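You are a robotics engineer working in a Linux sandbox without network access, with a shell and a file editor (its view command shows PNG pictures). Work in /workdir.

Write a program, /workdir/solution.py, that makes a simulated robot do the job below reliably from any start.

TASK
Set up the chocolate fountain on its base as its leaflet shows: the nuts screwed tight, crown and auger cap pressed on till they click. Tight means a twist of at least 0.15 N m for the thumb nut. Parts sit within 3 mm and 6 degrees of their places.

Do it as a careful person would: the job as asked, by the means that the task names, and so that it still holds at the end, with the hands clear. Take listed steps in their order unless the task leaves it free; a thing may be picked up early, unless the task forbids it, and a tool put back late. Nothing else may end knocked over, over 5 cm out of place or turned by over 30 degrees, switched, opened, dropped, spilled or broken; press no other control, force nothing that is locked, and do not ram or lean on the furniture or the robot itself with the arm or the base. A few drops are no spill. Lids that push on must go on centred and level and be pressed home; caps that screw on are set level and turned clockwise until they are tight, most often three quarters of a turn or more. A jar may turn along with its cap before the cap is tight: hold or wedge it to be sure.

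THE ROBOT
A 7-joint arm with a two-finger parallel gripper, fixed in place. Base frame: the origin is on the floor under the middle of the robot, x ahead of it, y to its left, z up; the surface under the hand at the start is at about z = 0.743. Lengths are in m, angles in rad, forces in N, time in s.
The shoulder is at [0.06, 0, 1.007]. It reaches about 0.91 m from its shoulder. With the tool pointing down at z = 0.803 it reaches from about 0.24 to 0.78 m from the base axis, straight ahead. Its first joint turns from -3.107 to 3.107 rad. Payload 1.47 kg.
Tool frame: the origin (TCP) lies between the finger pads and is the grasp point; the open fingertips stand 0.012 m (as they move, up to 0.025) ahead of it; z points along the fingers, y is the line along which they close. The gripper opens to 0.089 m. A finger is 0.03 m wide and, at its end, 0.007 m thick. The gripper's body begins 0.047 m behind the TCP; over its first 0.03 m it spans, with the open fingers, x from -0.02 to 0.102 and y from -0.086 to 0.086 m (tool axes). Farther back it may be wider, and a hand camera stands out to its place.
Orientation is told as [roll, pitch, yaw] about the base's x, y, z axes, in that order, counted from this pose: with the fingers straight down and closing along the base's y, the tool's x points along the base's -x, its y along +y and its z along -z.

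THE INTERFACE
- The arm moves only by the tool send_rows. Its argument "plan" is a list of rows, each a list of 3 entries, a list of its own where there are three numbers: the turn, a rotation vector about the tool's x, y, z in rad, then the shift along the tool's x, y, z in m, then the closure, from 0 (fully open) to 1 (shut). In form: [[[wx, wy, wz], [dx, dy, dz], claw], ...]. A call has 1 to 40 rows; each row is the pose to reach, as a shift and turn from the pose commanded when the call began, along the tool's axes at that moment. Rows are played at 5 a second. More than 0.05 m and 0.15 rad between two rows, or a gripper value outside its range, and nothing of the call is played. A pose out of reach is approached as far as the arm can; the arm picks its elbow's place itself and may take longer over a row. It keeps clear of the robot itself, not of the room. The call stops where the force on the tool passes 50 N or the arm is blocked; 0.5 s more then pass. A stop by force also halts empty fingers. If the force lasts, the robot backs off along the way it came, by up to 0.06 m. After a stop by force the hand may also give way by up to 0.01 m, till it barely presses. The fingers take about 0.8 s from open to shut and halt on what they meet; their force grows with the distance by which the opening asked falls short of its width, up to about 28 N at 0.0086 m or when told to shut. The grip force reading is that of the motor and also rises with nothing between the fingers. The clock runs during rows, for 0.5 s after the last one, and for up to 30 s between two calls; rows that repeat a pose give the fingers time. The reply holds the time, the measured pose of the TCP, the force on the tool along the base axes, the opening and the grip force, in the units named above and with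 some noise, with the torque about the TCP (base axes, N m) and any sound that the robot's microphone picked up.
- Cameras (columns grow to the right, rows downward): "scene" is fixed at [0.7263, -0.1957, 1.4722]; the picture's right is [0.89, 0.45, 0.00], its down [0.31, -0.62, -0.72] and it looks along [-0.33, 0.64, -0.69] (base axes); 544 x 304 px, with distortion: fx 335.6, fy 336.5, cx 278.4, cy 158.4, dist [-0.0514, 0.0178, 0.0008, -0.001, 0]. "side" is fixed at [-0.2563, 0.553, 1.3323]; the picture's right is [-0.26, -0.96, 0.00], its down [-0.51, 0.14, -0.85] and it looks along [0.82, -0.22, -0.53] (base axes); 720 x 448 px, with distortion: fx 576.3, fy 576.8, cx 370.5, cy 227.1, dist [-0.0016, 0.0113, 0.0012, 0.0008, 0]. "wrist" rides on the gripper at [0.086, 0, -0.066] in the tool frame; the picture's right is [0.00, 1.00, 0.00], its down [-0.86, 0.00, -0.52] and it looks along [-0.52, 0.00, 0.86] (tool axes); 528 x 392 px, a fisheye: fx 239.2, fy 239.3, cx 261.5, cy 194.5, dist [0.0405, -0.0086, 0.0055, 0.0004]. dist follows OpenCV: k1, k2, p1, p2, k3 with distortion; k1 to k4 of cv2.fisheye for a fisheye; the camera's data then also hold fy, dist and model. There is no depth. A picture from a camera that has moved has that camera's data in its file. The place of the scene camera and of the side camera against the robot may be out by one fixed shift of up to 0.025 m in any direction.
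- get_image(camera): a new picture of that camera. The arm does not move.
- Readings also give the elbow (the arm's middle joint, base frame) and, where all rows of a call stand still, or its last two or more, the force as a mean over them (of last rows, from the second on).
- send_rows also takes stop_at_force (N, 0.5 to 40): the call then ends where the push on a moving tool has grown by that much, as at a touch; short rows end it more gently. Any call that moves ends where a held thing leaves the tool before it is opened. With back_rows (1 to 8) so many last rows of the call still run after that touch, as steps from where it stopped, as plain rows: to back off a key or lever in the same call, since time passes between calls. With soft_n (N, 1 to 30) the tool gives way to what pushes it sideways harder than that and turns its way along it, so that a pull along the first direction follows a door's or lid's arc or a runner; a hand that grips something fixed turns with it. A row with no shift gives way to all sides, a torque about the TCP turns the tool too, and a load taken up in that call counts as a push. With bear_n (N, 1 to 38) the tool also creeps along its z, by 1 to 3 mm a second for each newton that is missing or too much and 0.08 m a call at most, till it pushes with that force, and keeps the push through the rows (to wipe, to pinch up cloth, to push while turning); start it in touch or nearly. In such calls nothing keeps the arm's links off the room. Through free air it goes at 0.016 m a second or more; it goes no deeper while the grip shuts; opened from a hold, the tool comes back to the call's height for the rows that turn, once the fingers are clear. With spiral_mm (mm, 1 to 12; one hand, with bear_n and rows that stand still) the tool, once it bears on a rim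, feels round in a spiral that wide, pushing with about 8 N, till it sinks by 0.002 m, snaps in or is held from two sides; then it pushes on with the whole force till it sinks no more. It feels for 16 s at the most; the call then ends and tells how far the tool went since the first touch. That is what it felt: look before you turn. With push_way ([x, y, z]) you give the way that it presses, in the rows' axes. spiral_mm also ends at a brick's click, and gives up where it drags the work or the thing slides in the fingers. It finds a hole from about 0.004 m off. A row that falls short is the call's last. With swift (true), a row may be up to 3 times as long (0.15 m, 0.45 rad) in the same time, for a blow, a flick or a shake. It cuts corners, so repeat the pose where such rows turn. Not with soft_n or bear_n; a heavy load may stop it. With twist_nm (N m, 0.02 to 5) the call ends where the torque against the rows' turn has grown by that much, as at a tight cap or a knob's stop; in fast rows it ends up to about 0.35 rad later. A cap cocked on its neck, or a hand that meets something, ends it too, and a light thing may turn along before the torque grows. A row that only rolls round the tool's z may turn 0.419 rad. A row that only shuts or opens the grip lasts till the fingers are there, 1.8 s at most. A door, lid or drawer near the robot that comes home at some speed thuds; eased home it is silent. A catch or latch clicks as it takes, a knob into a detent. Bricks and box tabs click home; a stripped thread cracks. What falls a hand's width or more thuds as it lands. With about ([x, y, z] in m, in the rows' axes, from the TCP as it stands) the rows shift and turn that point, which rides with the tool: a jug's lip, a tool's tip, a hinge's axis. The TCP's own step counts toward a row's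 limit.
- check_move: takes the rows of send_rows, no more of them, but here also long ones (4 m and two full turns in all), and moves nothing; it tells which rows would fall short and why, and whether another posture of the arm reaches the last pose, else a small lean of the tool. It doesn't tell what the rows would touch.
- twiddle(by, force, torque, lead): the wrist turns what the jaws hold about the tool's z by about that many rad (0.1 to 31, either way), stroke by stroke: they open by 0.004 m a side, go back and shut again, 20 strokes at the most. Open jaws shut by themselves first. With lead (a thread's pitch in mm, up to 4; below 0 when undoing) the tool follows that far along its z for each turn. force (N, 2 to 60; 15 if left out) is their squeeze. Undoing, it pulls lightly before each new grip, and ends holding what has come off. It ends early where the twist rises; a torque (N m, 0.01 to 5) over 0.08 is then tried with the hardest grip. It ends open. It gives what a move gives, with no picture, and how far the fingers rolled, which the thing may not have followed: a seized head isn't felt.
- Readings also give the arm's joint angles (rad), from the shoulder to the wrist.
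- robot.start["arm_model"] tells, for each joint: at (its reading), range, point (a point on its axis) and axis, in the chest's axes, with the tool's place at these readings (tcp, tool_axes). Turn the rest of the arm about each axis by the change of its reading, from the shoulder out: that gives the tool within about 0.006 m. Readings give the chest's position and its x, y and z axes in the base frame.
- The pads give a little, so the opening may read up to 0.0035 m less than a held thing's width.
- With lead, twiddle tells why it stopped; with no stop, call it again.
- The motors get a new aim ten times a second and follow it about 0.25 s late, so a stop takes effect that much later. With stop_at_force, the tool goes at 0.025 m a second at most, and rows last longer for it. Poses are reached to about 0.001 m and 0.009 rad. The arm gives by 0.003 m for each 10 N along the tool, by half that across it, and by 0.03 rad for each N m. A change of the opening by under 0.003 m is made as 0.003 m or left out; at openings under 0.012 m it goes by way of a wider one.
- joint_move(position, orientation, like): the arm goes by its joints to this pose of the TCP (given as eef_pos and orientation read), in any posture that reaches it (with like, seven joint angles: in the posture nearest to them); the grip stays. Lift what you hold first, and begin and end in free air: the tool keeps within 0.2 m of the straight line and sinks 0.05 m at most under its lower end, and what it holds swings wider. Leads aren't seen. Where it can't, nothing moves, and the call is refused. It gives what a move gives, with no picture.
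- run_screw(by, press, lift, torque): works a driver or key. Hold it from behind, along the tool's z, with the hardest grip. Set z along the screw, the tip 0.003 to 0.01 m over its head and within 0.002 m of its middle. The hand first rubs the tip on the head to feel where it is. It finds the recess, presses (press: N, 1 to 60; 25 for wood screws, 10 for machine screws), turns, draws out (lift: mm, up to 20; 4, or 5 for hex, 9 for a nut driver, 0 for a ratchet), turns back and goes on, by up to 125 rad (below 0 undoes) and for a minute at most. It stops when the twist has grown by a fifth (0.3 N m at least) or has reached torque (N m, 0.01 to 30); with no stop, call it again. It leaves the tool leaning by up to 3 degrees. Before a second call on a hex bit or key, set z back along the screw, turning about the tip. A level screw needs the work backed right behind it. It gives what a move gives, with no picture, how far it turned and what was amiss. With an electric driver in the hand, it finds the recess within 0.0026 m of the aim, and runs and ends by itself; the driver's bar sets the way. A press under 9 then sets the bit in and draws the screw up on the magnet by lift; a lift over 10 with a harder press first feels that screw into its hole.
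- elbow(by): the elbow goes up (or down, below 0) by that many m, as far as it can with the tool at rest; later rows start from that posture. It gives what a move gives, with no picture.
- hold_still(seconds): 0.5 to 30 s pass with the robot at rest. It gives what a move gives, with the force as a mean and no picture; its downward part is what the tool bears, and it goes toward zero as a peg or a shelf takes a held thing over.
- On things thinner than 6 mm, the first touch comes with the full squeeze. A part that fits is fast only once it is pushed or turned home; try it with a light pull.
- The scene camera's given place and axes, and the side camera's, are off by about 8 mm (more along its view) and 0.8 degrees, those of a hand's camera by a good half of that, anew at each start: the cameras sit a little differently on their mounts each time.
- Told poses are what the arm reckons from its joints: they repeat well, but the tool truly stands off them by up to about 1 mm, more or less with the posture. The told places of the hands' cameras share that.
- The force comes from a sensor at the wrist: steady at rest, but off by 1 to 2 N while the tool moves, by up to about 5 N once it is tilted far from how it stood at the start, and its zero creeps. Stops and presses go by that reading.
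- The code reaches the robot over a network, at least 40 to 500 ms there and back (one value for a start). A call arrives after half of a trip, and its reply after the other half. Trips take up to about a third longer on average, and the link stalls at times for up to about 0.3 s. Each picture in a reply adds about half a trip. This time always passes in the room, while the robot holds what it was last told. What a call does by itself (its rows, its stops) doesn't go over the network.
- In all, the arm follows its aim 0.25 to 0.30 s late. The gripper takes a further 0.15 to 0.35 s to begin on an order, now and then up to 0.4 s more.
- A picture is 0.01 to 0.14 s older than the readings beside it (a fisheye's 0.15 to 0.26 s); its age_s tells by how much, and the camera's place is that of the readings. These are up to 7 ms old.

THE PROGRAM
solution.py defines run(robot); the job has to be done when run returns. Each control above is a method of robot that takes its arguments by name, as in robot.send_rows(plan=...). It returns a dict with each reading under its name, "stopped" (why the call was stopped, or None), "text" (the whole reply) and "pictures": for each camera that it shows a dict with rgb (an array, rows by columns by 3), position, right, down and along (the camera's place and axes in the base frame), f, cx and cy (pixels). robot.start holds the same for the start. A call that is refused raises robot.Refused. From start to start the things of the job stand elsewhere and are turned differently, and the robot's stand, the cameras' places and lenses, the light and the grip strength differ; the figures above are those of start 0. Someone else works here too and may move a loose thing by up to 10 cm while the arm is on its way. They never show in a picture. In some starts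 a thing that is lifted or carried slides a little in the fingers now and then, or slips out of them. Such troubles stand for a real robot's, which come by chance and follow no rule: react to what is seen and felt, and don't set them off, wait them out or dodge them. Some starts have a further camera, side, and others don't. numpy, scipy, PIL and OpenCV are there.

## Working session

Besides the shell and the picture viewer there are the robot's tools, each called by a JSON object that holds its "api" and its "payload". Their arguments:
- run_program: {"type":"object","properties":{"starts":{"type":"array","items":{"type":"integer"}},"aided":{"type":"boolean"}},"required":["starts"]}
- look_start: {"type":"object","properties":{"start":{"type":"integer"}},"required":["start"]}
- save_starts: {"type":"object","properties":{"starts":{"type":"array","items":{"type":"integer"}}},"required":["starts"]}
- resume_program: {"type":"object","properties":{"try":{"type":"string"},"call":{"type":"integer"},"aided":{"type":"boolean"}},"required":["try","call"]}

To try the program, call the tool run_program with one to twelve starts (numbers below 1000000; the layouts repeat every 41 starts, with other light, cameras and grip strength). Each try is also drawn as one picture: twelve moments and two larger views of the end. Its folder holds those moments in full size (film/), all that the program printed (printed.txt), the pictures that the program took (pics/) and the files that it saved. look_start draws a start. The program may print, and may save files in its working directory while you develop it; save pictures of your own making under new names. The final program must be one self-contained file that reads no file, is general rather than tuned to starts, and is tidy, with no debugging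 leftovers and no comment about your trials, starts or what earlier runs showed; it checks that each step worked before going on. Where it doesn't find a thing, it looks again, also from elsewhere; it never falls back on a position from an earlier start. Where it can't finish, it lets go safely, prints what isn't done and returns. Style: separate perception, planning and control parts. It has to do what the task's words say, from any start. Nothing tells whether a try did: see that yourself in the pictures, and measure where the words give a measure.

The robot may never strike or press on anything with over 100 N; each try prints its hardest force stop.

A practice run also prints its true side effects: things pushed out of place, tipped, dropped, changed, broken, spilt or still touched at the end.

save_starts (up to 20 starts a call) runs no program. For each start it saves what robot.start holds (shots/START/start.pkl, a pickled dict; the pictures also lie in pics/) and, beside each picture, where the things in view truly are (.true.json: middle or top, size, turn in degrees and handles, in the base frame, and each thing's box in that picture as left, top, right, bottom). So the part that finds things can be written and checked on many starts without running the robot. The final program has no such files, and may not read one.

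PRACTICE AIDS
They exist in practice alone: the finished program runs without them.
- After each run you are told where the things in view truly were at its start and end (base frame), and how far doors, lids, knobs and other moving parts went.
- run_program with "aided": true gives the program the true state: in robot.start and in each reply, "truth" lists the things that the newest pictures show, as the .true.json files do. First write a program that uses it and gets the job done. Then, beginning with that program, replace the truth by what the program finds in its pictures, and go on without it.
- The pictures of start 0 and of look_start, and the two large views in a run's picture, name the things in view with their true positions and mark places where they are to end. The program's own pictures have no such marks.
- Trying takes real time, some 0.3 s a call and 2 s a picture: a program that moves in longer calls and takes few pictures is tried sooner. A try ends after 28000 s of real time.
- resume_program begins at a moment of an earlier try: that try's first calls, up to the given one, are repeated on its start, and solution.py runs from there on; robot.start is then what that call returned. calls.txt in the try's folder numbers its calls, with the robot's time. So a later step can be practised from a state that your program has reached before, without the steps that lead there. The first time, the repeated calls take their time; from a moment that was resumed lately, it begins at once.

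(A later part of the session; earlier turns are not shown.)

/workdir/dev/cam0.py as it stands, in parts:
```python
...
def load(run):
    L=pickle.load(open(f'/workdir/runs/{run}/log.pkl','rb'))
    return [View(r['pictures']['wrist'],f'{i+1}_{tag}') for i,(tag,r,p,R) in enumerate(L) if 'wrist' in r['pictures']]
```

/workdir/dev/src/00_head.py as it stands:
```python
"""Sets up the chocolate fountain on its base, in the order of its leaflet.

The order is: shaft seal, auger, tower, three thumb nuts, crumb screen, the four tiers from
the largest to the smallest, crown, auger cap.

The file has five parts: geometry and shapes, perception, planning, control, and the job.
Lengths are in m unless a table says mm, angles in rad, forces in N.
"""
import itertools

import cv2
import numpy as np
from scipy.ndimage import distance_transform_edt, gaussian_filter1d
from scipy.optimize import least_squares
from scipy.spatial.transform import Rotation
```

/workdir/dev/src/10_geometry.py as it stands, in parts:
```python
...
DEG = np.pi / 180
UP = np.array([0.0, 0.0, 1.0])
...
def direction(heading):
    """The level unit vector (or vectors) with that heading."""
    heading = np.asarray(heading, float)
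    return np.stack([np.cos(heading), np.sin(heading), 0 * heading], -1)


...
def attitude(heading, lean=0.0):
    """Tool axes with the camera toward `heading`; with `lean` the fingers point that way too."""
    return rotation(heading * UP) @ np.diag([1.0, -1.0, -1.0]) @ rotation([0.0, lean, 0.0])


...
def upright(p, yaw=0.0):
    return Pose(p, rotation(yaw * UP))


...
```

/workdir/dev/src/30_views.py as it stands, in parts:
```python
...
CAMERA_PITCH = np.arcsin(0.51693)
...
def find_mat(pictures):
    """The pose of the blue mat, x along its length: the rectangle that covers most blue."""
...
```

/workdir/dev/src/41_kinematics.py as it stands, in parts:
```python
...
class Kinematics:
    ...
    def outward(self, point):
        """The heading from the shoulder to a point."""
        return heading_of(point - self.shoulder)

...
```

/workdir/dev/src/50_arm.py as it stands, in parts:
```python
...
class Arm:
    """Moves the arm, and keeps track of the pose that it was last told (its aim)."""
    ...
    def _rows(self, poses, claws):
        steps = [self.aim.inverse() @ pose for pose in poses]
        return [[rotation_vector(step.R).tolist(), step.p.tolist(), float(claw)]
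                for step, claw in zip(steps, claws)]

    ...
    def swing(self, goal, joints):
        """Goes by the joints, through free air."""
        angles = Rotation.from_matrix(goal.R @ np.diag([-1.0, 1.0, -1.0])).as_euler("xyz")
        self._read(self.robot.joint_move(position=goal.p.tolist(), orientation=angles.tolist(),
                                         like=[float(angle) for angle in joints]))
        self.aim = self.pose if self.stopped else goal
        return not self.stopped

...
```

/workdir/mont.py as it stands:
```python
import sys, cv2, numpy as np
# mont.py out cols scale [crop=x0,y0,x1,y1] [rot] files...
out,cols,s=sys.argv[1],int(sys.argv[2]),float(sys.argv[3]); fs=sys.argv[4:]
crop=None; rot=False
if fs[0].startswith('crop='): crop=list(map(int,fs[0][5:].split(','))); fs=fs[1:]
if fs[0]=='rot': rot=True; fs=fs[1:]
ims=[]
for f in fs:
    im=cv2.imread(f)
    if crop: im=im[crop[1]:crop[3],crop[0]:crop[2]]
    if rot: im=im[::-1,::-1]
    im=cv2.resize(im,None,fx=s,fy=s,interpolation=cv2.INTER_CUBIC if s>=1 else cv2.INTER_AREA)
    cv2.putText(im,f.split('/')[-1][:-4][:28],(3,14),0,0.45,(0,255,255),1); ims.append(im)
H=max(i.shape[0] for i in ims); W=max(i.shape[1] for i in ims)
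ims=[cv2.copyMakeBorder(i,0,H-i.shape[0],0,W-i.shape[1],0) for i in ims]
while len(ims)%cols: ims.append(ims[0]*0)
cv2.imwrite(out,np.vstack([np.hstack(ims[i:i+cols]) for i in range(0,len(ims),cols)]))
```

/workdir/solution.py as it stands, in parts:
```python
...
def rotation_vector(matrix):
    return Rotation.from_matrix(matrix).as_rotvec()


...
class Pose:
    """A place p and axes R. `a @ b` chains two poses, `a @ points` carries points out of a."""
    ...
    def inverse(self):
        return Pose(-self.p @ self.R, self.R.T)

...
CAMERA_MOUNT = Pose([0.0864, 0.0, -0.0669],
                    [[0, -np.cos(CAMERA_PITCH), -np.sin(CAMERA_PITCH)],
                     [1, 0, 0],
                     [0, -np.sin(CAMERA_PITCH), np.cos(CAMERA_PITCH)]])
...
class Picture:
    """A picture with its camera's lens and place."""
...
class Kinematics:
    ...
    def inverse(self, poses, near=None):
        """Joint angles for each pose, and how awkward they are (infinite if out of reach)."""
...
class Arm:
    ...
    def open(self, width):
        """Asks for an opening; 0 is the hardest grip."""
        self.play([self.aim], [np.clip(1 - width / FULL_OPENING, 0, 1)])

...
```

{"api": "run_program", "payload": {"starts": [0,1,2,3,4,5,6,7,8,9], "aided": true}}

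```text
start 0: the program ran to its end; ended at 30 s after 21 calls; force stops 0; side effects: none; picture: runs/021_start0/film.png
truly, at the start (base frame, m): fountain base middle [0.536, 0.45, 0.791], turned -47.0 degrees; shaft seal middle [0.325, 0.567, 0.748], turned 16.0 degrees; fountain auger middle [0.38, 0.497, 0.824], turned -45.0 degrees; fountain tower middle [0.427, 0.649, 0.822], turned 94.0 degrees; crumb screen middle [0.258, 0.471, 0.755], turned -44.0 degrees; largest tier middle [0.712, 0.314, 0.756], turned -47.0 degrees; large tier middle [0.508, 0.165, 0.756], turned -120.0 degrees; small tier middle [0.584, 0.27, 0.756], turned -42.0 degrees; smallest tier middle [0.435, 0.287, 0.756], turned -23.0 degrees; thumb nut middle [0.369, 0.546, 0.751], turned 115.0 degrees; thumb nut middle [0.644, 0.378, 0.751], turned 31.0 degrees; thumb nut middle [0.383, 0.225, 0.75], turned 119.0 degrees; fountain crown middle [0.369, 0.379, 0.754], turned 96.0 degrees; auger cap middle [0.316, 0.31, 0.757], turned -53.0 degrees; lantern cell middle [0.649, 0.058, 0.774], turned -45.0 degrees; lantern cell middle [0.697, 0.106, 0.774], turned -45.0 degrees
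truly, at the end (base frame, m): fountain base middle [0.536, 0.45, 0.791], turned -47.0 degrees; shaft seal middle [0.325, 0.567, 0.748], turned 16.0 degrees; fountain auger middle [0.38, 0.497, 0.824], turned -45.0 degrees; fountain tower middle [0.427, 0.649, 0.822], turned 94.0 degrees; crumb screen middle [0.258, 0.471, 0.755], turned -44.0 degrees; largest tier middle [0.712, 0.314, 0.756], turned -47.0 degrees; large tier middle [0.508, 0.165, 0.756], turned -120.0 degrees; small tier middle [0.584, 0.27, 0.756], turned -42.0 degrees; smallest tier middle [0.435, 0.287, 0.756], turned -23.0 degrees; thumb nut middle [0.369, 0.546, 0.751], turned 115.0 degrees; thumb nut middle [0.644, 0.378, 0.751], turned 31.0 degrees; thumb nut middle [0.383, 0.225, 0.75], turned 119.0 degrees; fountain crown middle [0.369, 0.379, 0.754], turned 96.0 degrees; auger cap middle [0.316, 0.31, 0.757], turned -53.0 degrees; chocolate fountain leaflet middle [0.748, 0.631, 0.873], turned -45.0 degrees
[0.47729708 0.4065864  0.743     ] -45.00000000000002
0 [0.246 0.425 0.965] 0.0 [0.0002 0.    ] [0.0005 0.0041] None
1 [0.367 0.298 0.965] 0.0 [0.0001 0.0038] [0.0002 0.0033] None
2 [0.495 0.177 0.965] 0.0 [0.0001 0.    ] [0.0009 0.0032] None
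3 [0.633 0.306 0.965] 0.0 [0.0004 0.    ] [0.0008 0.0017] None
4 [0.502 0.432 0.965] 0.0 [0.0013 0.001 ] [0.0008 0.0024] None
5 [0.375 0.563 0.965] 0.0 [0.001 0.   ] [0.0014 0.0063] None

start 1: the program ran to its end; ended at 24 s after 21 calls; force stops 0; side effects: none; picture: runs/021_start1/film.png
truly, at the start (base frame, m): fountain base middle [0.61, 0.391, 0.791], turned -47.0 degrees; shaft seal middle [0.441, 0.636, 0.748], turned -51.0 degrees; fountain auger middle [0.451, 0.426, 0.824], turned -45.0 degrees; fountain tower middle [0.543, 0.601, 0.822], turned -141.0 degrees; crumb screen middle [0.319, 0.402, 0.755], turned -45.0 degrees; largest tier middle [0.784, 0.239, 0.756], turned -45.0 degrees; large tier middle [0.634, 0.078, 0.756], turned -45.0 degrees; small tier middle [0.655, 0.204, 0.756], turned -45.0 degrees; smallest tier middle [0.552, 0.236, 0.756], turned -49.0 degrees; thumb nut middle [0.499, 0.479, 0.751], turned 37.0 degrees; thumb nut middle [0.459, 0.25, 0.751], turned -1.0 degrees; thumb nut middle [0.594, 0.159, 0.751], turned -149.0 degrees; fountain crown middle [0.438, 0.316, 0.754], turned 47.0 degrees; auger cap middle [0.547, 0.119, 0.757], turned -28.0 degrees
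truly, at the end (base frame, m): fountain base middle [0.61, 0.391, 0.791], turned -47.0 degrees; shaft seal middle [0.441, 0.636, 0.748], turned -51.0 degrees; fountain auger middle [0.451, 0.426, 0.824], turned -45.0 degrees; fountain tower middle [0.543, 0.601, 0.822], turned -141.0 degrees; crumb screen middle [0.319, 0.402, 0.755], turned -45.0 degrees; largest tier middle [0.784, 0.239, 0.756], turned -45.0 degrees; large tier middle [0.634, 0.078, 0.756], turned -45.0 degrees; small tier middle [0.655, 0.204, 0.756], turned -45.0 degrees; smallest tier middle [0.552, 0.236, 0.756], turned -49.0 degrees; thumb nut middle [0.499, 0.479, 0.751], turned 37.0 degrees; thumb nut middle [0.459, 0.25, 0.751], turned -1.0 degrees; thumb nut middle [0.594, 0.159, 0.751], turned -149.0 degrees; fountain crown middle [0.438, 0.316, 0.754], turned 47.0 degrees; auger cap middle [0.547, 0.119, 0.757], turned -28.0 degrees; chocolate fountain leaflet middle [0.798, 0.612, 0.873], turned -45.0 degrees
[0.55644925 0.33149545 0.743     ] -44.0
0 [0.313 0.353 0.965] 0.0 [0.0002 0.0024] [0.0004 0.0055] None
1 [0.439 0.233 0.965] 0.0 [0.0001 0.    ] [0.0012 0.0044] None
2 [0.575 0.114 0.965] 0.0 [0.0018 0.0064] [0.0013 0.0039] None
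3 [0.709 0.242 0.965] 0.0 [0.0001 0.    ] [0.0007 0.0045] None
4 [0.573 0.366 0.965] 0.0 [0.0002 0.    ] [0.0018 0.0063] None
5 [0.442 0.492 0.965] 0.0 [0.0004 0.002 ] [0.0016 0.0051] None

start 2: the program ran to its end; ended at 21 s after 21 calls; force stops 0; side effects: none; picture: runs/021_start2/film.png
truly, at the start (base frame, m): fountain base middle [0.506, 0.427, 0.791], turned 46.0 degrees; shaft seal middle [0.415, 0.52, 0.748], turned -90.0 degrees; fountain auger middle [0.309, 0.426, 0.824], turned -45.0 degrees; fountain tower middle [0.27, 0.51, 0.822], turned -48.0 degrees; crumb screen middle [0.174, 0.41, 0.755], turned -44.0 degrees; largest tier middle [0.666, 0.278, 0.756], turned 93.0 degrees; large tier middle [0.494, 0.043, 0.756], turned 110.0 degrees; small tier middle [0.484, 0.222, 0.756], turned -49.0 degrees; smallest tier middle [0.367, 0.254, 0.756], turned 146.0 degrees; thumb nut middle [0.259, 0.24, 0.751], turned 70.0 degrees; thumb nut middle [0.346, 0.165, 0.751], turned -60.0 degrees; thumb nut middle [0.223, 0.299, 0.751], turned 19.0 degrees; fountain crown middle [0.297, 0.347, 0.754], turned -116.0 degrees; auger cap middle [0.569, 0.147, 0.757], turned 108.0 degrees
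truly, at the end (base frame, m): fountain base middle [0.506, 0.427, 0.791], turned 46.0 degrees; shaft seal middle [0.415, 0.52, 0.748], turned -90.0 degrees; fountain auger middle [0.309, 0.426, 0.824], turned -45.0 degrees; fountain tower middle [0.27, 0.51, 0.822], turned -48.0 degrees; crumb screen middle [0.174, 0.41, 0.755], turned -44.0 degrees; largest tier middle [0.666, 0.278, 0.756], turned 93.0 degrees; large tier middle [0.494, 0.043, 0.756], turned 110.0 degrees; small tier middle [0.484, 0.222, 0.756], turned -49.0 degrees; smallest tier middle [0.367, 0.254, 0.756], turned 146.0 degrees; thumb nut middle [0.259, 0.24, 0.751], turned 70.0 degrees; thumb nut middle [0.346, 0.165, 0.751], turned -60.0 degrees; thumb nut middle [0.223, 0.299, 0.751], turned 19.0 degrees; fountain crown middle [0.297, 0.347, 0.754], turned -116.0 degrees; auger cap middle [0.569, 0.147, 0.757], turned 108.0 degrees; chocolate fountain leaflet middle [0.696, 0.573, 0.873], turned -52.0 degrees
[0.41365747 0.33587572 0.743     ] -45.00000000000002
0 [0.187 0.353 0.965] 0.0 [0.0004 0.002 ] [0.0004 0.0035] None
1 [0.303 0.228 0.965] 0.0 [0.0006 0.0037] [0.0002 0.0051] None
2 [0.43  0.112 0.965] 0.0 [0.0003 0.004 ] [0.0003 0.0033] None
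3 [0.567 0.238 0.965] 0.0 [0.0005 0.    ] [0.0006 0.0032] None
4 [0.438 0.362 0.965] 0.0 [0.001  0.0041] [0.0004 0.0059] None
5 [0.313 0.491 0.965] 0.0 [0.0002 0.0022] [0.0004 0.0061] None

start 3: the program crashed; ended at 5 s after 4 calls; force stops 0; side effects: none; picture: runs/021_start3/film.png
truly, at the start (base frame, m): fountain base middle [0.55, -0.217, 0.791], turned -90.0 degrees; shaft seal middle [0.64, 0.038, 0.748], turned 167.0 degrees; fountain auger middle [0.47, -0.067, 0.824], turned -90.0 degrees; fountain tower middle [0.545, 0.043, 0.822], turned 93.0 degrees; crumb screen middle [0.365, 0.011, 0.755], turned -90.0 degrees; largest tier middle [0.609, -0.394, 0.756], turned -94.0 degrees; large tier middle [0.353, -0.443, 0.756], turned -90.0 degrees; small tier middle [0.48, -0.424, 0.756], turned -91.0 degrees; smallest tier middle [0.368, -0.249, 0.756], turned -98.0 degrees; thumb nut middle [0.278, -0.321, 0.749], turned -161.0 degrees; thumb nut middle [0.423, -0.092, 0.751], turned -72.0 degrees; thumb nut middle [0.588, -0.046, 0.751], turned -136.0 degrees; fountain crown middle [0.375, -0.16, 0.754], turned -168.0 degrees; auger cap middle [0.291, -0.264, 0.757], turned -38.0 degrees; lantern cell middle [0.418, -0.568, 0.774], turned -90.0 degrees; lantern cell middle [0.35, -0.568, 0.774], turned -90.0 degrees
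truly, at the end (base frame, m): fountain base middle [0.55, -0.217, 0.791], turned -90.0 degrees; shaft seal middle [0.64, 0.038, 0.748], turned 167.0 degrees; fountain auger middle [0.47, -0.067, 0.824], turned -90.0 degrees; fountain tower middle [0.545, 0.043, 0.822], turned 93.0 degrees; crumb screen middle [0.365, 0.011, 0.755], turned -90.0 degrees; largest tier middle [0.609, -0.394, 0.756], turned -94.0 degrees; large tier middle [0.353, -0.443, 0.756], turned -90.0 degrees; small tier middle [0.48, -0.424, 0.756], turned -91.0 degrees; smallest tier middle [0.368, -0.249, 0.756], turned -98.0 degrees; thumb nut middle [0.278, -0.321, 0.749], turned -161.0 degrees; thumb nut middle [0.423, -0.092, 0.751], turned -72.0 degrees; thumb nut middle [0.588, -0.046, 0.751], turned -136.0 degrees; fountain crown middle [0.375, -0.16, 0.754], turned -168.0 degrees; auger cap middle [0.291, -0.264, 0.757], turned -38.0 degrees
[ 0.475 -0.2    0.743] -90.00000000000003
0 [0.34  0.    0.971] 0.11 [0.0004 0.0032] [0.0003 0.0049] None
Traceback (most recent call last):
  File "solution.py", line 352, in run
    arm.swing(pose,q[i]); a=arm.pose; arm.rest()
    ~~~~~~~~~^^^^^^^^^^^
  File "solution.py", line 322, in swing
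    self._read(self.robot.joint_move(position=goal.p.tolist(), orientation=angles.tolist(),
               ~~~~~~~~~~~~~~~~~~~~~^^^^^^^^^^^^^^^^^^^^^^^^^^^^^^^^^^^^^^^^^^^^^^^^^^^^^^^
Refused: it found no way there; nothing moved

start 4: the program crashed; ended at 5 s after 4 calls; force stops 0; side effects: none; picture: runs/021_start4/film.png
truly, at the start (base frame, m): fountain base middle [0.55, -0.107, 0.791], turned -90.0 degrees; shaft seal middle [0.505, 0.126, 0.748], turned -178.0 degrees; fountain auger middle [0.47, 0.033, 0.824], turned -90.0 degrees; fountain tower middle [0.644, 0.137, 0.821], turned -75.0 degrees; crumb screen middle [0.365, 0.111, 0.755], turned -90.0 degrees; largest tier middle [0.573, -0.335, 0.756], turned -90.0 degrees; large tier middle [0.318, -0.324, 0.756], turned 94.0 degrees; small tier middle [0.448, -0.298, 0.756], turned -93.0 degrees; smallest tier middle [0.378, -0.193, 0.756], turned -99.0 degrees; thumb nut middle [0.544, 0.074, 0.751], turned 97.0 degrees; thumb nut middle [0.306, -0.206, 0.751], turned 32.0 degrees; thumb nut middle [0.412, -0.097, 0.751], turned -77.0 degrees; fountain crown middle [0.404, -0.009, 0.754], turned -67.0 degrees; auger cap middle [0.342, -0.087, 0.757], turned 64.0 degrees; lantern cell middle [0.418, -0.468, 0.774], turned -90.0 degrees; lantern cell middle [0.35, -0.468, 0.774], turned -90.0 degrees
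truly, at the end (base frame, m): fountain base middle [0.55, -0.107, 0.791], turned -90.0 degrees; shaft seal middle [0.505, 0.126, 0.748], turned -178.0 degrees; fountain auger middle [0.47, 0.033, 0.824], turned -90.0 degrees; fountain tower middle [0.644, 0.137, 0.821], turned -75.0 degrees; crumb screen middle [0.365, 0.111, 0.755], turned -90.0 degrees; largest tier middle [0.573, -0.335, 0.756], turned -90.0 degrees; large tier middle [0.318, -0.324, 0.756], turned 94.0 degrees; small tier middle [0.448, -0.298, 0.756], turned -93.0 degrees; smallest tier middle [0.378, -0.193, 0.756], turned -99.0 degrees; thumb nut middle [0.544, 0.074, 0.751], turned 97.0 degrees; thumb nut middle [0.306, -0.206, 0.751], turned 32.0 degrees; thumb nut middle [0.412, -0.097, 0.751], turned -77.0 degrees; fountain crown middle [0.404, -0.009, 0.754], turned -67.0 degrees; auger cap middle [0.342, -0.087, 0.757], turned 64.0 degrees
[ 0.47  -0.11   0.743] -90.00000000000003
0 [0.337 0.078 0.971] 0.11 [0.0002 0.0032] [0.0004 0.0009] None
Traceback (most recent call last):
  File "solution.py", line 352, in run
    arm.swing(pose,q[i]); a=arm.pose; arm.rest()
    ~~~~~~~~~^^^^^^^^^^^
  File "solution.py", line 322, in swing
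    self._read(self.robot.joint_move(position=goal.p.tolist(), orientation=angles.tolist(),
               ~~~~~~~~~~~~~~~~~~~~~^^^^^^^^^^^^^^^^^^^^^^^^^^^^^^^^^^^^^^^^^^^^^^^^^^^^^^^
Refused: it found no way there; nothing moved

start 5: the program ran to its end; ended at 25 s after 21 calls; force stops 0; side effects: none; picture: runs/021_start5/film.png
truly, at the start (base frame, m): fountain base middle [0.535, 0.384, 0.791], turned -45.0 degrees; shaft seal middle [0.295, 0.291, 0.748], turned -45.0 degrees; fountain auger middle [0.38, 0.426, 0.824], turned -45.0 degrees; fountain tower middle [0.354, 0.537, 0.822], turned -146.0 degrees; crumb screen middle [0.25, 0.407, 0.755], turned -45.0 degrees; largest tier middle [0.737, 0.289, 0.756], turned -8.0 degrees; large tier middle [0.549, 0.042, 0.756], turned -101.0 degrees; small tier middle [0.584, 0.204, 0.756], turned -45.0 degrees; smallest tier middle [0.477, 0.232, 0.756], turned -45.0 degrees; thumb nut middle [0.464, 0.506, 0.751], turned -120.0 degrees; thumb nut middle [0.346, 0.204, 0.751], turned 144.0 degrees; thumb nut middle [0.655, 0.156, 0.751], turned 119.0 degrees; fountain crown middle [0.407, 0.287, 0.754], turned 16.0 degrees; auger cap middle [0.432, 0.171, 0.757], turned -92.0 degrees
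truly, at the end (base frame, m): fountain base middle [0.535, 0.384, 0.791], turned -45.0 degrees; shaft seal middle [0.295, 0.291, 0.748], turned -45.0 degrees; fountain auger middle [0.38, 0.426, 0.824], turned -45.0 degrees; fountain tower middle [0.354, 0.537, 0.822], turned -146.0 degrees; crumb screen middle [0.25, 0.407, 0.755], turned -45.0 degrees; largest tier middle [0.737, 0.289, 0.756], turned -8.0 degrees; large tier middle [0.549, 0.042, 0.756], turned -101.0 degrees; small tier middle [0.584, 0.204, 0.756], turned -45.0 degrees; smallest tier middle [0.477, 0.232, 0.756], turned -45.0 degrees; thumb nut middle [0.464, 0.506, 0.751], turned -120.0 degrees; thumb nut middle [0.346, 0.204, 0.751], turned 144.0 degrees; thumb nut middle [0.655, 0.156, 0.751], turned 119.0 degrees; fountain crown middle [0.407, 0.287, 0.754], turned 16.0 degrees; auger cap middle [0.432, 0.171, 0.757], turned -92.0 degrees; chocolate fountain leaflet middle [0.766, 0.559, 0.873], turned -48.0 degrees
[0.47874502 0.33705075 0.743     ] -47.000000000000014
0 [0.247 0.365 0.965] 0.0 [0.0002 0.002 ] [0.0004 0.005 ] None
1 [0.362 0.236 0.965] 0.0 [0.0003 0.0022] [0.0003 0.0033] None
2 [0.487 0.113 0.965] 0.0 [0.0001 0.001 ] [0.0011 0.0022] None
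3 [0.629 0.234 0.965] 0.0 [0.0001 0.    ] [0.0004 0.0041] None
4 [0.502 0.364 0.965] 0.0 [0.0001 0.001 ] [0.0011 0.0005] None
5 [0.381 0.497 0.965] 0.0 [0.0002 0.002 ] [0.0011 0.004 ] None

start 6: the program ran to its end; ended at 29 s after 21 calls; force stops 0; side effects: none; picture: runs/021_start6/film.png
truly, at the start (base frame, m): fountain base middle [0.571, 0.419, 0.791], turned -45.0 degrees; shaft seal middle [0.373, 0.553, 0.748], turned 122.0 degrees; fountain auger middle [0.415, 0.462, 0.824], turned -45.0 degrees; fountain tower middle [0.444, 0.638, 0.822], turned 134.0 degrees; crumb screen middle [0.282, 0.437, 0.755], turned -41.0 degrees; largest tier middle [0.769, 0.287, 0.756], turned -145.0 degrees; large tier middle [0.598, 0.083, 0.756], turned 150.0 degrees; small tier middle [0.619, 0.239, 0.756], turned -45.0 degrees; smallest tier middle [0.511, 0.274, 0.756], turned -46.0 degrees; thumb nut middle [0.495, 0.188, 0.751], turned -123.0 degrees; thumb nut middle [0.47, 0.498, 0.751], turned -62.0 degrees; thumb nut middle [0.41, 0.195, 0.75], turned -152.0 degrees; fountain crown middle [0.421, 0.332, 0.754], turned -93.0 degrees; auger cap middle [0.382, 0.267, 0.757], turned 86.0 degrees; lantern cell middle [0.684, 0.022, 0.774], turned -45.0 degrees; lantern cell middle [0.733, 0.071, 0.774], turned -45.0 degrees
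truly, at the end (base frame, m): fountain base middle [0.571, 0.419, 0.791], turned -45.0 degrees; shaft seal middle [0.373, 0.553, 0.748], turned 122.0 degrees; fountain auger middle [0.415, 0.462, 0.824], turned -45.0 degrees; fountain tower middle [0.444, 0.638, 0.822], turned 134.0 degrees; crumb screen middle [0.282, 0.437, 0.755], turned -41.0 degrees; largest tier middle [0.769, 0.287, 0.756], turned -145.0 degrees; large tier middle [0.598, 0.083, 0.756], turned 150.0 degrees; small tier middle [0.619, 0.239, 0.756], turned -45.0 degrees; smallest tier middle [0.511, 0.274, 0.756], turned -46.0 degrees; thumb nut middle [0.495, 0.188, 0.751], turned -123.0 degrees; thumb nut middle [0.47, 0.498, 0.751], turned -62.0 degrees; thumb nut middle [0.41, 0.195, 0.75], turned -152.0 degrees; fountain crown middle [0.421, 0.332, 0.754], turned -93.0 degrees; auger cap middle [0.382, 0.267, 0.757], turned 86.0 degrees; chocolate fountain leaflet middle [0.726, 0.641, 0.873], turned -41.0 degrees
[0.52277332 0.37277078 0.743     ] -46.0
0 [0.287 0.398 0.965] 0.0 [0.0001 0.002 ] [0.0005 0.0032] None
1 [0.407 0.271 0.965] 0.0 [0.0001 0.    ] [0.0013 0.0044] None
2 [0.535 0.147 0.965] 0.0 [0.0016 0.0033] [0.0015 0.0027] None
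3 [0.675 0.272 0.965] 0.0 [0.0002 0.    ] [0.0005 0.0033] None
4 [0.545 0.401 0.965] 0.0 [0.0001 0.0014] [0.001  0.0022] None
5 [0.42  0.533 0.965] 0.0 [0.0008 0.0134] [0.0008 0.0054] None

start 7: the program ran to its end; ended at 25 s after 21 calls; force stops 0; side effects: none; picture: runs/021_start7/film.png
truly, at the start (base frame, m): fountain base middle [0.55, -0.107, 0.791], turned -90.0 degrees; shaft seal middle [0.327, -0.094, 0.748], turned -83.0 degrees; fountain auger middle [0.47, 0.033, 0.824], turned -90.0 degrees; fountain tower middle [0.627, 0.07, 0.822], turned -101.0 degrees; crumb screen middle [0.354, 0.107, 0.755], turned -89.0 degrees; largest tier middle [0.638, -0.314, 0.756], turned -7.0 degrees; large tier middle [0.353, -0.343, 0.756], turned -90.0 degrees; small tier middle [0.488, -0.281, 0.756], turned -160.0 degrees; smallest tier middle [0.356, -0.191, 0.756], turned 10.0 degrees; thumb nut middle [0.427, -0.193, 0.751], turned 62.0 degrees; thumb nut middle [0.468, -0.367, 0.751], turned -59.0 degrees; thumb nut middle [0.462, 0.092, 0.751], turned -126.0 degrees; fountain crown middle [0.394, -0.082, 0.754], turned -83.0 degrees; auger cap middle [0.286, -0.258, 0.757], turned -96.0 degrees
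truly, at the end (base frame, m): fountain base middle [0.55, -0.107, 0.791], turned -90.0 degrees; shaft seal middle [0.327, -0.094, 0.748], turned -83.0 degrees; fountain auger middle [0.47, 0.033, 0.824], turned -90.0 degrees; fountain tower middle [0.627, 0.07, 0.822], turned -101.0 degrees; crumb screen middle [0.354, 0.107, 0.755], turned -89.0 degrees; largest tier middle [0.638, -0.314, 0.756], turned -7.0 degrees; large tier middle [0.353, -0.343, 0.756], turned -90.0 degrees; small tier middle [0.488, -0.281, 0.756], turned -160.0 degrees; smallest tier middle [0.356, -0.191, 0.756], turned 10.0 degrees; thumb nut middle [0.427, -0.193, 0.751], turned 62.0 degrees; thumb nut middle [0.468, -0.367, 0.751], turned -59.0 degrees; thumb nut middle [0.462, 0.092, 0.751], turned -126.0 degrees; fountain crown middle [0.394, -0.082, 0.754], turned -83.0 degrees; auger cap middle [0.286, -0.258, 0.757], turned -96.0 degrees; chocolate fountain leaflet middle [0.861, -0.112, 0.873], turned -90.0 degrees
[ 0.465 -0.105  0.743] -90.00000000000003
0 [0.332 0.082 0.971] 0.11 [0.0001 0.0033] [0.0005 0.0042] None
1 [ 0.333 -0.091  0.971] 0.11 [0.0001 0.0028] [0.0005 0.0021] None
2 [ 0.329 -0.26   0.965] 0.0 [0.0003 0.0043] [0.0004 0.0005] None
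3 [ 0.51  -0.272  0.965] 0.0 [0.0002 0.002 ] [0.0007 0.002 ] None
4 [ 0.502 -0.092  0.965] 0.0 [0. 0.] [0.0018 0.0031] None
5 [0.502 0.083 0.965] 0.0 [0.0013 0.0044] [0.0014 0.0051] None

start 8: the program ran to its end; ended at 30 s after 21 calls; force stops 0; side effects: none; picture: runs/021_start8/film.png
truly, at the start (base frame, m): fountain base middle [0.55, -0.157, 0.791], turned -90.0 degrees; shaft seal middle [0.458, 0.066, 0.748], turned -132.0 degrees; fountain auger middle [0.47, -0.017, 0.824], turned -90.0 degrees; fountain tower middle [0.568, 0.021, 0.822], turned -143.0 degrees; crumb screen middle [0.335, 0.07, 0.755], turned 169.0 degrees; largest tier middle [0.573, -0.385, 0.756], turned -90.0 degrees; large tier middle [0.353, -0.393, 0.756], turned -90.0 degrees; small tier middle [0.457, -0.319, 0.756], turned -90.0 degrees; smallest tier middle [0.39, -0.207, 0.756], turned -71.0 degrees; thumb nut middle [0.473, -0.397, 0.751], turned -117.0 degrees; thumb nut middle [0.319, -0.201, 0.751], turned -96.0 degrees; thumb nut middle [0.278, -0.26, 0.75], turned 125.0 degrees; fountain crown middle [0.299, -0.071, 0.754], turned -78.0 degrees; auger cap middle [0.403, -0.056, 0.757], turned 110.0 degrees; lantern cell middle [0.35, -0.518, 0.774], turned -90.0 degrees; lantern cell middle [0.418, -0.518, 0.774], turned -90.0 degrees
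truly, at the end (base frame, m): fountain base middle [0.55, -0.157, 0.791], turned -90.0 degrees; shaft seal middle [0.458, 0.066, 0.748], turned -132.0 degrees; fountain auger middle [0.47, -0.017, 0.824], turned -90.0 degrees; fountain tower middle [0.568, 0.021, 0.822], turned -143.0 degrees; crumb screen middle [0.335, 0.07, 0.755], turned 169.0 degrees; largest tier middle [0.573, -0.385, 0.756], turned -90.0 degrees; large tier middle [0.353, -0.393, 0.756], turned -90.0 degrees; small tier middle [0.457, -0.319, 0.756], turned -90.0 degrees; smallest tier middle [0.39, -0.207, 0.756], turned -71.0 degrees; thumb nut middle [0.473, -0.397, 0.751], turned -117.0 degrees; thumb nut middle [0.319, -0.201, 0.751], turned -96.0 degrees; thumb nut middle [0.278, -0.26, 0.75], turned 125.0 degrees; fountain crown middle [0.299, -0.071, 0.754], turned -78.0 degrees; auger cap middle [0.403, -0.056, 0.757], turned 110.0 degrees; chocolate fountain leaflet middle [0.809, -0.122, 0.873], turned -84.0 degrees
[ 0.47  -0.13   0.743] -90.00000000000003
0 [0.336 0.06  0.971] 0.11 [0.0001 0.0025] [0.0004 0.0024] None
1 [ 0.34  -0.079  0.965] 0.09 [0.0001 0.002 ] [0.0004 0.0049] None
2 [ 0.335 -0.284  0.965] 0.0 [0.0004 0.002 ] [0.0004 0.0029] None
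3 [ 0.516 -0.295  0.965] 0.0 [0.0001 0.    ] [0.0009 0.0032] None
4 [ 0.508 -0.114  0.965] 0.0 [0.0001 0.    ] [0.0011 0.0032] None
5 [0.506 0.061 0.965] 0.0 [0.0002 0.0044] [0.0004 0.0054] None

start 9: the program crashed; ended at 6 s after 4 calls; force stops 0; side effects: none; picture: runs/021_start9/film.png
truly, at the start (base frame, m): fountain base middle [0.55, -0.207, 0.791], turned -90.0 degrees; shaft seal middle [0.402, -0.09, 0.748], turned 164.0 degrees; fountain auger middle [0.47, -0.067, 0.824], turned -90.0 degrees; fountain tower middle [0.546, 0.034, 0.822], turned 5.0 degrees; crumb screen middle [0.365, 0.011, 0.755], turned -90.0 degrees; largest tier middle [0.574, -0.421, 0.756], turned -89.0 degrees; large tier middle [0.323, -0.417, 0.756], turned -159.0 degrees; small tier middle [0.454, -0.378, 0.756], turned -87.0 degrees; smallest tier middle [0.355, -0.263, 0.756], turned -100.0 degrees; thumb nut middle [0.531, -0.057, 0.751], turned -109.0 degrees; thumb nut middle [0.357, -0.096, 0.751], turned -74.0 degrees; thumb nut middle [0.277, -0.233, 0.749], turned -88.0 degrees; fountain crown middle [0.379, -0.172, 0.754], turned -103.0 degrees; auger cap middle [0.465, -0.479, 0.757], turned 116.0 degrees
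truly, at the end (base frame, m): fountain base middle [0.55, -0.207, 0.791], turned -90.0 degrees; shaft seal middle [0.402, -0.09, 0.748], turned 164.0 degrees; fountain auger middle [0.47, -0.067, 0.824], turned -90.0 degrees; fountain tower middle [0.546, 0.034, 0.822], turned 5.0 degrees; crumb screen middle [0.365, 0.011, 0.755], turned -90.0 degrees; largest tier middle [0.574, -0.421, 0.756], turned -89.0 degrees; large tier middle [0.323, -0.417, 0.756], turned -159.0 degrees; small tier middle [0.454, -0.378, 0.756], turned -87.0 degrees; smallest tier middle [0.355, -0.263, 0.756], turned -100.0 degrees; thumb nut middle [0.531, -0.057, 0.751], turned -109.0 degrees; thumb nut middle [0.357, -0.096, 0.751], turned -74.0 degrees; thumb nut middle [0.277, -0.233, 0.749], turned -88.0 degrees; fountain crown middle [0.379, -0.172, 0.754], turned -103.0 degrees; auger cap middle [0.465, -0.479, 0.757], turned 116.0 degrees
[ 0.47  -0.215  0.743] -90.00000000000003
0 [ 0.335 -0.013  0.971] 0.12 [0.0003 0.0029] [0.0002 0.0037] None
Traceback (most recent call last):
  File "solution.py", line 352, in run
    arm.swing(pose,q[i]); a=arm.pose; arm.rest()
    ~~~~~~~~~^^^^^^^^^^^
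  File "solution.py", line 322, in swing
    self._read(self.robot.joint_move(position=goal.p.tolist(), orientation=angles.tolist(),
               ~~~~~~~~~~~~~~~~~~~~~^^^^^^^^^^^^^^^^^^^^^^^^^^^^^^^^^^^^^^^^^^^^^^^^^^^^^^^
Refused: it found no way there; nothing moved
```

```bash
cd /workdir && cat > dev/t8.py <<'E'
import pickle
exec(open('solution.py').read())
np.set_printoptions(suppress=True,linewidth=220,precision=2)
for n in (0,1,6):
    L=pickle.load(open(f'runs/021_start{n}/log.pkl','rb'))
    for tag,rep,p,R,w in L:
        pic=Picture(rep['pictures']['wrist']); d=(Pose(p,R)@CAMERA_MOUNT).inverse()@pic.camera
        print(n,tag,d.p*1e3,rotation_vector(d.R)*1e3,rep['pictures']['wrist']['age_s'], rep['pictures']['wrist']['position'].round(6).tolist(),rep['pictures']['wrist']['right'].tolist())
print(rep['text'][:600])
E
python3 dev/t8.py; cat runs/021_start4/calls.txt | cut -c1-400
```

```text
0 start [-0.13 -0.43 -0.26] [0.15 0.24 1.66] 0.178 [0.3627, 0.2732, 1.1372] [0.0013, 1.0, -0.0009]
0 s0 [-0.61  0.26  0.03] [-0.43  1.13  0.67] 0.179 [0.2712, 0.4845, 1.0534] [0.9171, -0.3986, -0.0007]
0 s1 [0.09 0.12 0.1 ] [-0.81  0.27  1.67] 0.172 [0.4134, 0.3428, 1.0529] [0.6956, -0.7184, 0.0036]
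0 s2 [0.18 0.48 0.14] [ 0.71 -0.92  0.98] 0.187 [0.5542, 0.2021, 1.053] [0.3763, -0.9265, 0.0013]
0 s3 [ 0.12  0.59 -0.12] [ 0.27 -0.95 -0.2 ] 0.169 [0.6889, 0.3347, 1.053] [0.4693, -0.883, -0.0009]
0 s4 [ 0.02  0.49 -0.04] [ 0.81 -0.73  0.74] 0.177 [0.5472, 0.4765, 1.0535] [0.6977, -0.7165, 0.0014]
0 s5 [-0.29  0.38  0.01] [ 1.21 -0.19 -0.34] 0.173 [0.4077, 0.6173, 1.0531] [0.871, -0.4913, -0.0051]
0 shut [-0.29  0.44 -0.18] [ 1.34  0.07 -0.15] 0.161 [0.4072, 0.6184, 1.0532] [0.8709, -0.4914, -0.0048]
1 start [0.4  0.12 0.19] [-1.15 -0.56 -1.82] 0.206 [0.0873, 0.38, 1.0957] [-0.0013, 1.0, -0.0014]
1 s0 [ 0.09 -0.6   0.04] [-1.86  0.22 -1.54] 0.22 [0.3502, 0.4059, 1.0527] [0.8135, -0.5817, 0.0036]
1 s1 [ 0.27 -0.62  0.04] [-1.13  1.05 -1.67] 0.198 [0.4931, 0.2675, 1.0528] [0.5268, -0.8499, 0.0025]
1 s2 [ 0.2  -0.63  0.08] [ 0.55  1.06 -0.49] 0.221 [0.6376, 0.1289, 1.0531] [0.2205, -0.9754, 0.0009]
1 s3 [ 0.04 -0.72 -0.23] [ 0.42  1.2  -1.  ] 0.221 [0.7701, 0.2647, 1.0537] [0.352, -0.9359, 0.0048]
1 s4 [-0.05 -0.58 -0.29] [-0.38  2.52 -0.9 ] 0.222 [0.6279, 0.4021, 1.0527] [0.5801, -0.8146, -0.0036]
1 s5 [ 0.22 -0.7  -0.22] [-0.73  0.81 -1.94] 0.221 [0.484, 0.5417, 1.0528] [0.7877, -0.616, 0.0022]
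1 shut [ 0.08 -0.72 -0.23] [-0.8   0.69 -2.1 ] 0.197 [0.4829, 0.5424, 1.0527] [0.7878, -0.6159, 0.002]
6 start [ 0.7  -0.21 -0.24] [-0.66 -0.43  0.24] 0.261 [0.3434, 0.2527, 1.1015] [0.0004, 1.0, -0.0003]
6 s0 [-0.38 -0.59 -0.15] [-0.07  1.07  0.93] 0.254 [0.3194, 0.4545, 1.0528] [0.8687, -0.4954, -0.0006]
6 s1 [-0.34 -0.44 -0.08] [-0.37  0.09 -0.75] 0.251 [0.4573, 0.312, 1.0534] [0.6189, -0.7855, -0.0001]
6 s2 [-0.51  0.04 -0.29] [0.67 0.51 0.39] 0.259 [0.5964, 0.1684, 1.0531] [0.2968, -0.9549, 0.0006]
6 s3 [-0.32 -0.09  0.19] [0.67 0.84 0.14] 0.251 [0.7337, 0.2985, 1.0528] [0.406, -0.9138, 0.0028]
6 s4 [-0.35 -0.58  0.19] [-0.15  0.61  0.56] 0.234 [0.5958, 0.4422, 1.0526] [0.6379, -0.7701, -0.0012]
6 s5 [-0.34 -0.44  0.03] [0.76 0.56 0.8 ] 0.232 [0.4564, 0.5861, 1.0527] [0.8306, -0.557, -0.0031]
6 shut [-0.14 -0.3  -0.04] [0.37 0.39 1.16] 0.258 [0.456, 0.5867, 1.0526] [0.8303, -0.5573, -0.0032]
taken
1 4.0 s joint_move
2 5.1 s hold_still
3 5.2 s get_image
```

```bash
cd /workdir && cat > dev/exp/s2.py <<'E'
FULL_OPENING=0.0888
np.set_printoptions(suppress=True,linewidth=220,precision=2)
def run(robot):
    arm=Arm(robot); K=arm.kinematics
    mat=find_mat([Picture(p) for p in robot.start['pictures'].values()])
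    if mat.R[:,1]@(mat.p-K.shoulder)<0: mat=mat@upright([0,0,0],np.pi)
    for k,(u,v) in enumerate([(-.2,-.09),(0,-.09),(.2,-.09),(0,-.09),(-.2,-.09),(0,-.14),(0,-.2)]):
        target=mat@[u,v,0]; C=[]
        for dh in np.arange(-60,61,15)*DEG:
            for slant in np.arange(-10,31,5)*DEG:
                h=K.outward(target)+dh; R=attitude(h,slant+CAMERA_PITCH-15*DEG); sight=np.sin(slant)*direction(h)-np.cos(slant)*UP
                cam=target-sight*0.31/np.cos(slant); C.append((Pose(cam-R@CAMERA_MOUNT.p,R),(slant/(15*DEG))**2+0.3*dh**2))
        q,c=K.inverse([p for p,_ in C]); c=c+[x for _,x in C]
        for i in np.argsort(c)[:4]:
            try:
                arm.swing(C[i][0],q[i]); print(k,'ok',C[i][0].p,q[i],arm.joints); break
            except robot.Refused as e:
                print(k,'refused',C[i][0].p,q[i],e); r=robot.check_move(plan=arm._rows([C[i][0]],[0])); print('   ',r['text'][:300].replace('\n',' | '), list(r))
E
cat dev/src/00_head.py dev/src/10_geometry.py dev/src/30_views.py dev/src/41_kinematics.py dev/src/50_arm.py dev/exp/s2.py > solution.py
```

```text
(no output)
```

{"api": "run_program", "payload": {"starts": [4], "aided": true}}

```text
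start 4: the program ran to its end; ended at 16 s after 17 calls; force stops 0; side effects: none; picture: runs/022_start4/film.png
truly, at the start (base frame, m): fountain base middle [0.55, -0.107, 0.791], turned -90.0 degrees; shaft seal middle [0.505, 0.126, 0.748], turned -178.0 degrees; fountain auger middle [0.47, 0.033, 0.824], turned -90.0 degrees; fountain tower middle [0.644, 0.137, 0.821], turned -75.0 degrees; crumb screen middle [0.365, 0.111, 0.755], turned -90.0 degrees; largest tier middle [0.573, -0.335, 0.756], turned -90.0 degrees; large tier middle [0.318, -0.324, 0.756], turned 94.0 degrees; small tier middle [0.448, -0.298, 0.756], turned -93.0 degrees; smallest tier middle [0.378, -0.193, 0.756], turned -99.0 degrees; thumb nut middle [0.544, 0.074, 0.751], turned 97.0 degrees; thumb nut middle [0.306, -0.206, 0.751], turned 32.0 degrees; thumb nut middle [0.412, -0.097, 0.751], turned -77.0 degrees; fountain crown middle [0.404, -0.009, 0.754], turned -67.0 degrees; auger cap middle [0.342, -0.087, 0.757], turned 64.0 degrees; lantern cell middle [0.418, -0.468, 0.774], turned -90.0 degrees; lantern cell middle [0.35, -0.468, 0.774], turned -90.0 degrees
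truly, at the end (base frame, m): fountain base middle [0.55, -0.107, 0.791], turned -90.0 degrees; shaft seal middle [0.505, 0.126, 0.748], turned -178.0 degrees; fountain auger middle [0.47, 0.033, 0.824], turned -90.0 degrees; fountain tower middle [0.644, 0.137, 0.821], turned -75.0 degrees; crumb screen middle [0.365, 0.111, 0.755], turned -90.0 degrees; largest tier middle [0.573, -0.335, 0.756], turned -90.0 degrees; large tier middle [0.318, -0.324, 0.756], turned 94.0 degrees; small tier middle [0.448, -0.298, 0.756], turned -93.0 degrees; smallest tier middle [0.378, -0.193, 0.756], turned -99.0 degrees; thumb nut middle [0.544, 0.074, 0.751], turned 97.0 degrees; thumb nut middle [0.306, -0.206, 0.751], turned 32.0 degrees; thumb nut middle [0.412, -0.097, 0.751], turned -77.0 degrees; fountain crown middle [0.404, -0.009, 0.754], turned -67.0 degrees; auger cap middle [0.342, -0.087, 0.757], turned 64.0 degrees
0 ok [0.34 0.08 0.97] [ 0.27 -0.84  0.    2.76 -0.    1.03 -0.  ] [ 0.27 -0.84  0.01  2.76  0.    1.03 -0.  ]
1 refused [ 0.32 -0.12  0.96] [-0.58 -0.87  0.    2.8   0.23  1.02 -0.88] it found no way there; nothing moved
    every row is in reach ['stopped', 'text', 'every row is in reach', 'truth', 'pictures']
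1 ok [ 0.34 -0.06  0.96] [-0.08 -0.87  0.    2.8  -0.23  1.02  0.88] [-0.1  -0.87  0.01  2.8  -0.21  1.01  0.86]
2 ok [ 0.33 -0.27  0.96] [-0.77 -0.5   0.    2.61 -0.    0.75 -0.  ] [-0.75 -0.5  -0.02  2.6  -0.01  0.75  0.01]
3 refused [ 0.32 -0.12  0.96] [-0.58 -0.87  0.    2.8   0.23  1.02 -0.88] it found no way there; nothing moved
    every row is in reach ['stopped', 'text', 'every row is in reach', 'truth', 'pictures']
3 ok [ 0.34 -0.06  0.96] [-0.08 -0.87  0.    2.8  -0.23  1.02  0.88] [-0.09 -0.87  0.01  2.8  -0.22  1.01  0.87]
4 ok [0.34 0.08 0.97] [ 0.27 -0.84  0.    2.76 -0.    1.03 -0.  ] [ 0.27 -0.84  0.01  2.76  0.    1.03  0.  ]
5 refused [ 0.29 -0.09  0.97] [-0.39 -1.04  0.    2.84 -0.    1.15 -0.  ] it found no way there; nothing moved
    every row is in reach ['stopped', 'text', 'every row is in reach', 'truth', 'pictures']
5 refused [ 0.29 -0.1   0.97] [-0.49 -1.02  0.    2.83  0.08  1.15 -0.39] it found no way there; nothing moved
    every row is in reach ['stopped', 'text', 'every row is in reach', 'truth', 'pictures']
5 ok [ 0.29 -0.08  0.97] [-0.28 -1.02  0.    2.83 -0.08  1.15  0.39] [-0.28 -1.02 -0.01  2.83 -0.08  1.15  0.39]
6 refused [ 0.22 -0.14  0.96] [-1.05 -1.01  0.    2.81  0.29  1.37 -1.68] it found no way there; nothing moved
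    every row is in reach ['stopped', 'text', 'every row is in reach', 'truth', 'pictures']
6 ok [ 0.27 -0.05  0.96] [ 0.09 -1.02  0.    2.81 -0.29  1.37  1.68] [ 0.09 -1.01  0.    2.81 -0.29  1.36  1.68]
```

```bash
cd /workdir
ls runs/021_start6/pics | head -20; python3 mont.py tmp/a.png 3 1.2 runs/021_start6/pics/00[1-6]*wrist.png || true
```

```text
000_scene.json
000_scene.png
000_side.json
000_side.png
000_wrist.json
000_wrist.png
004_wrist.json
004_wrist.png
007_wrist.json
007_wrist.png
011_wrist.json
011_wrist.png
015_wrist.json
015_wrist.png
018_wrist.json
018_wrist.png
022_wrist.json
022_wrist.png
026_wrist.json
026_wrist.png
```

```bash
cd /workdir && python3 mont.py tmp/a.png 3 1.2 runs/021_start6/pics/0{04,07,11,15,18,22}_wrist.png
```

```text
(no output)
```

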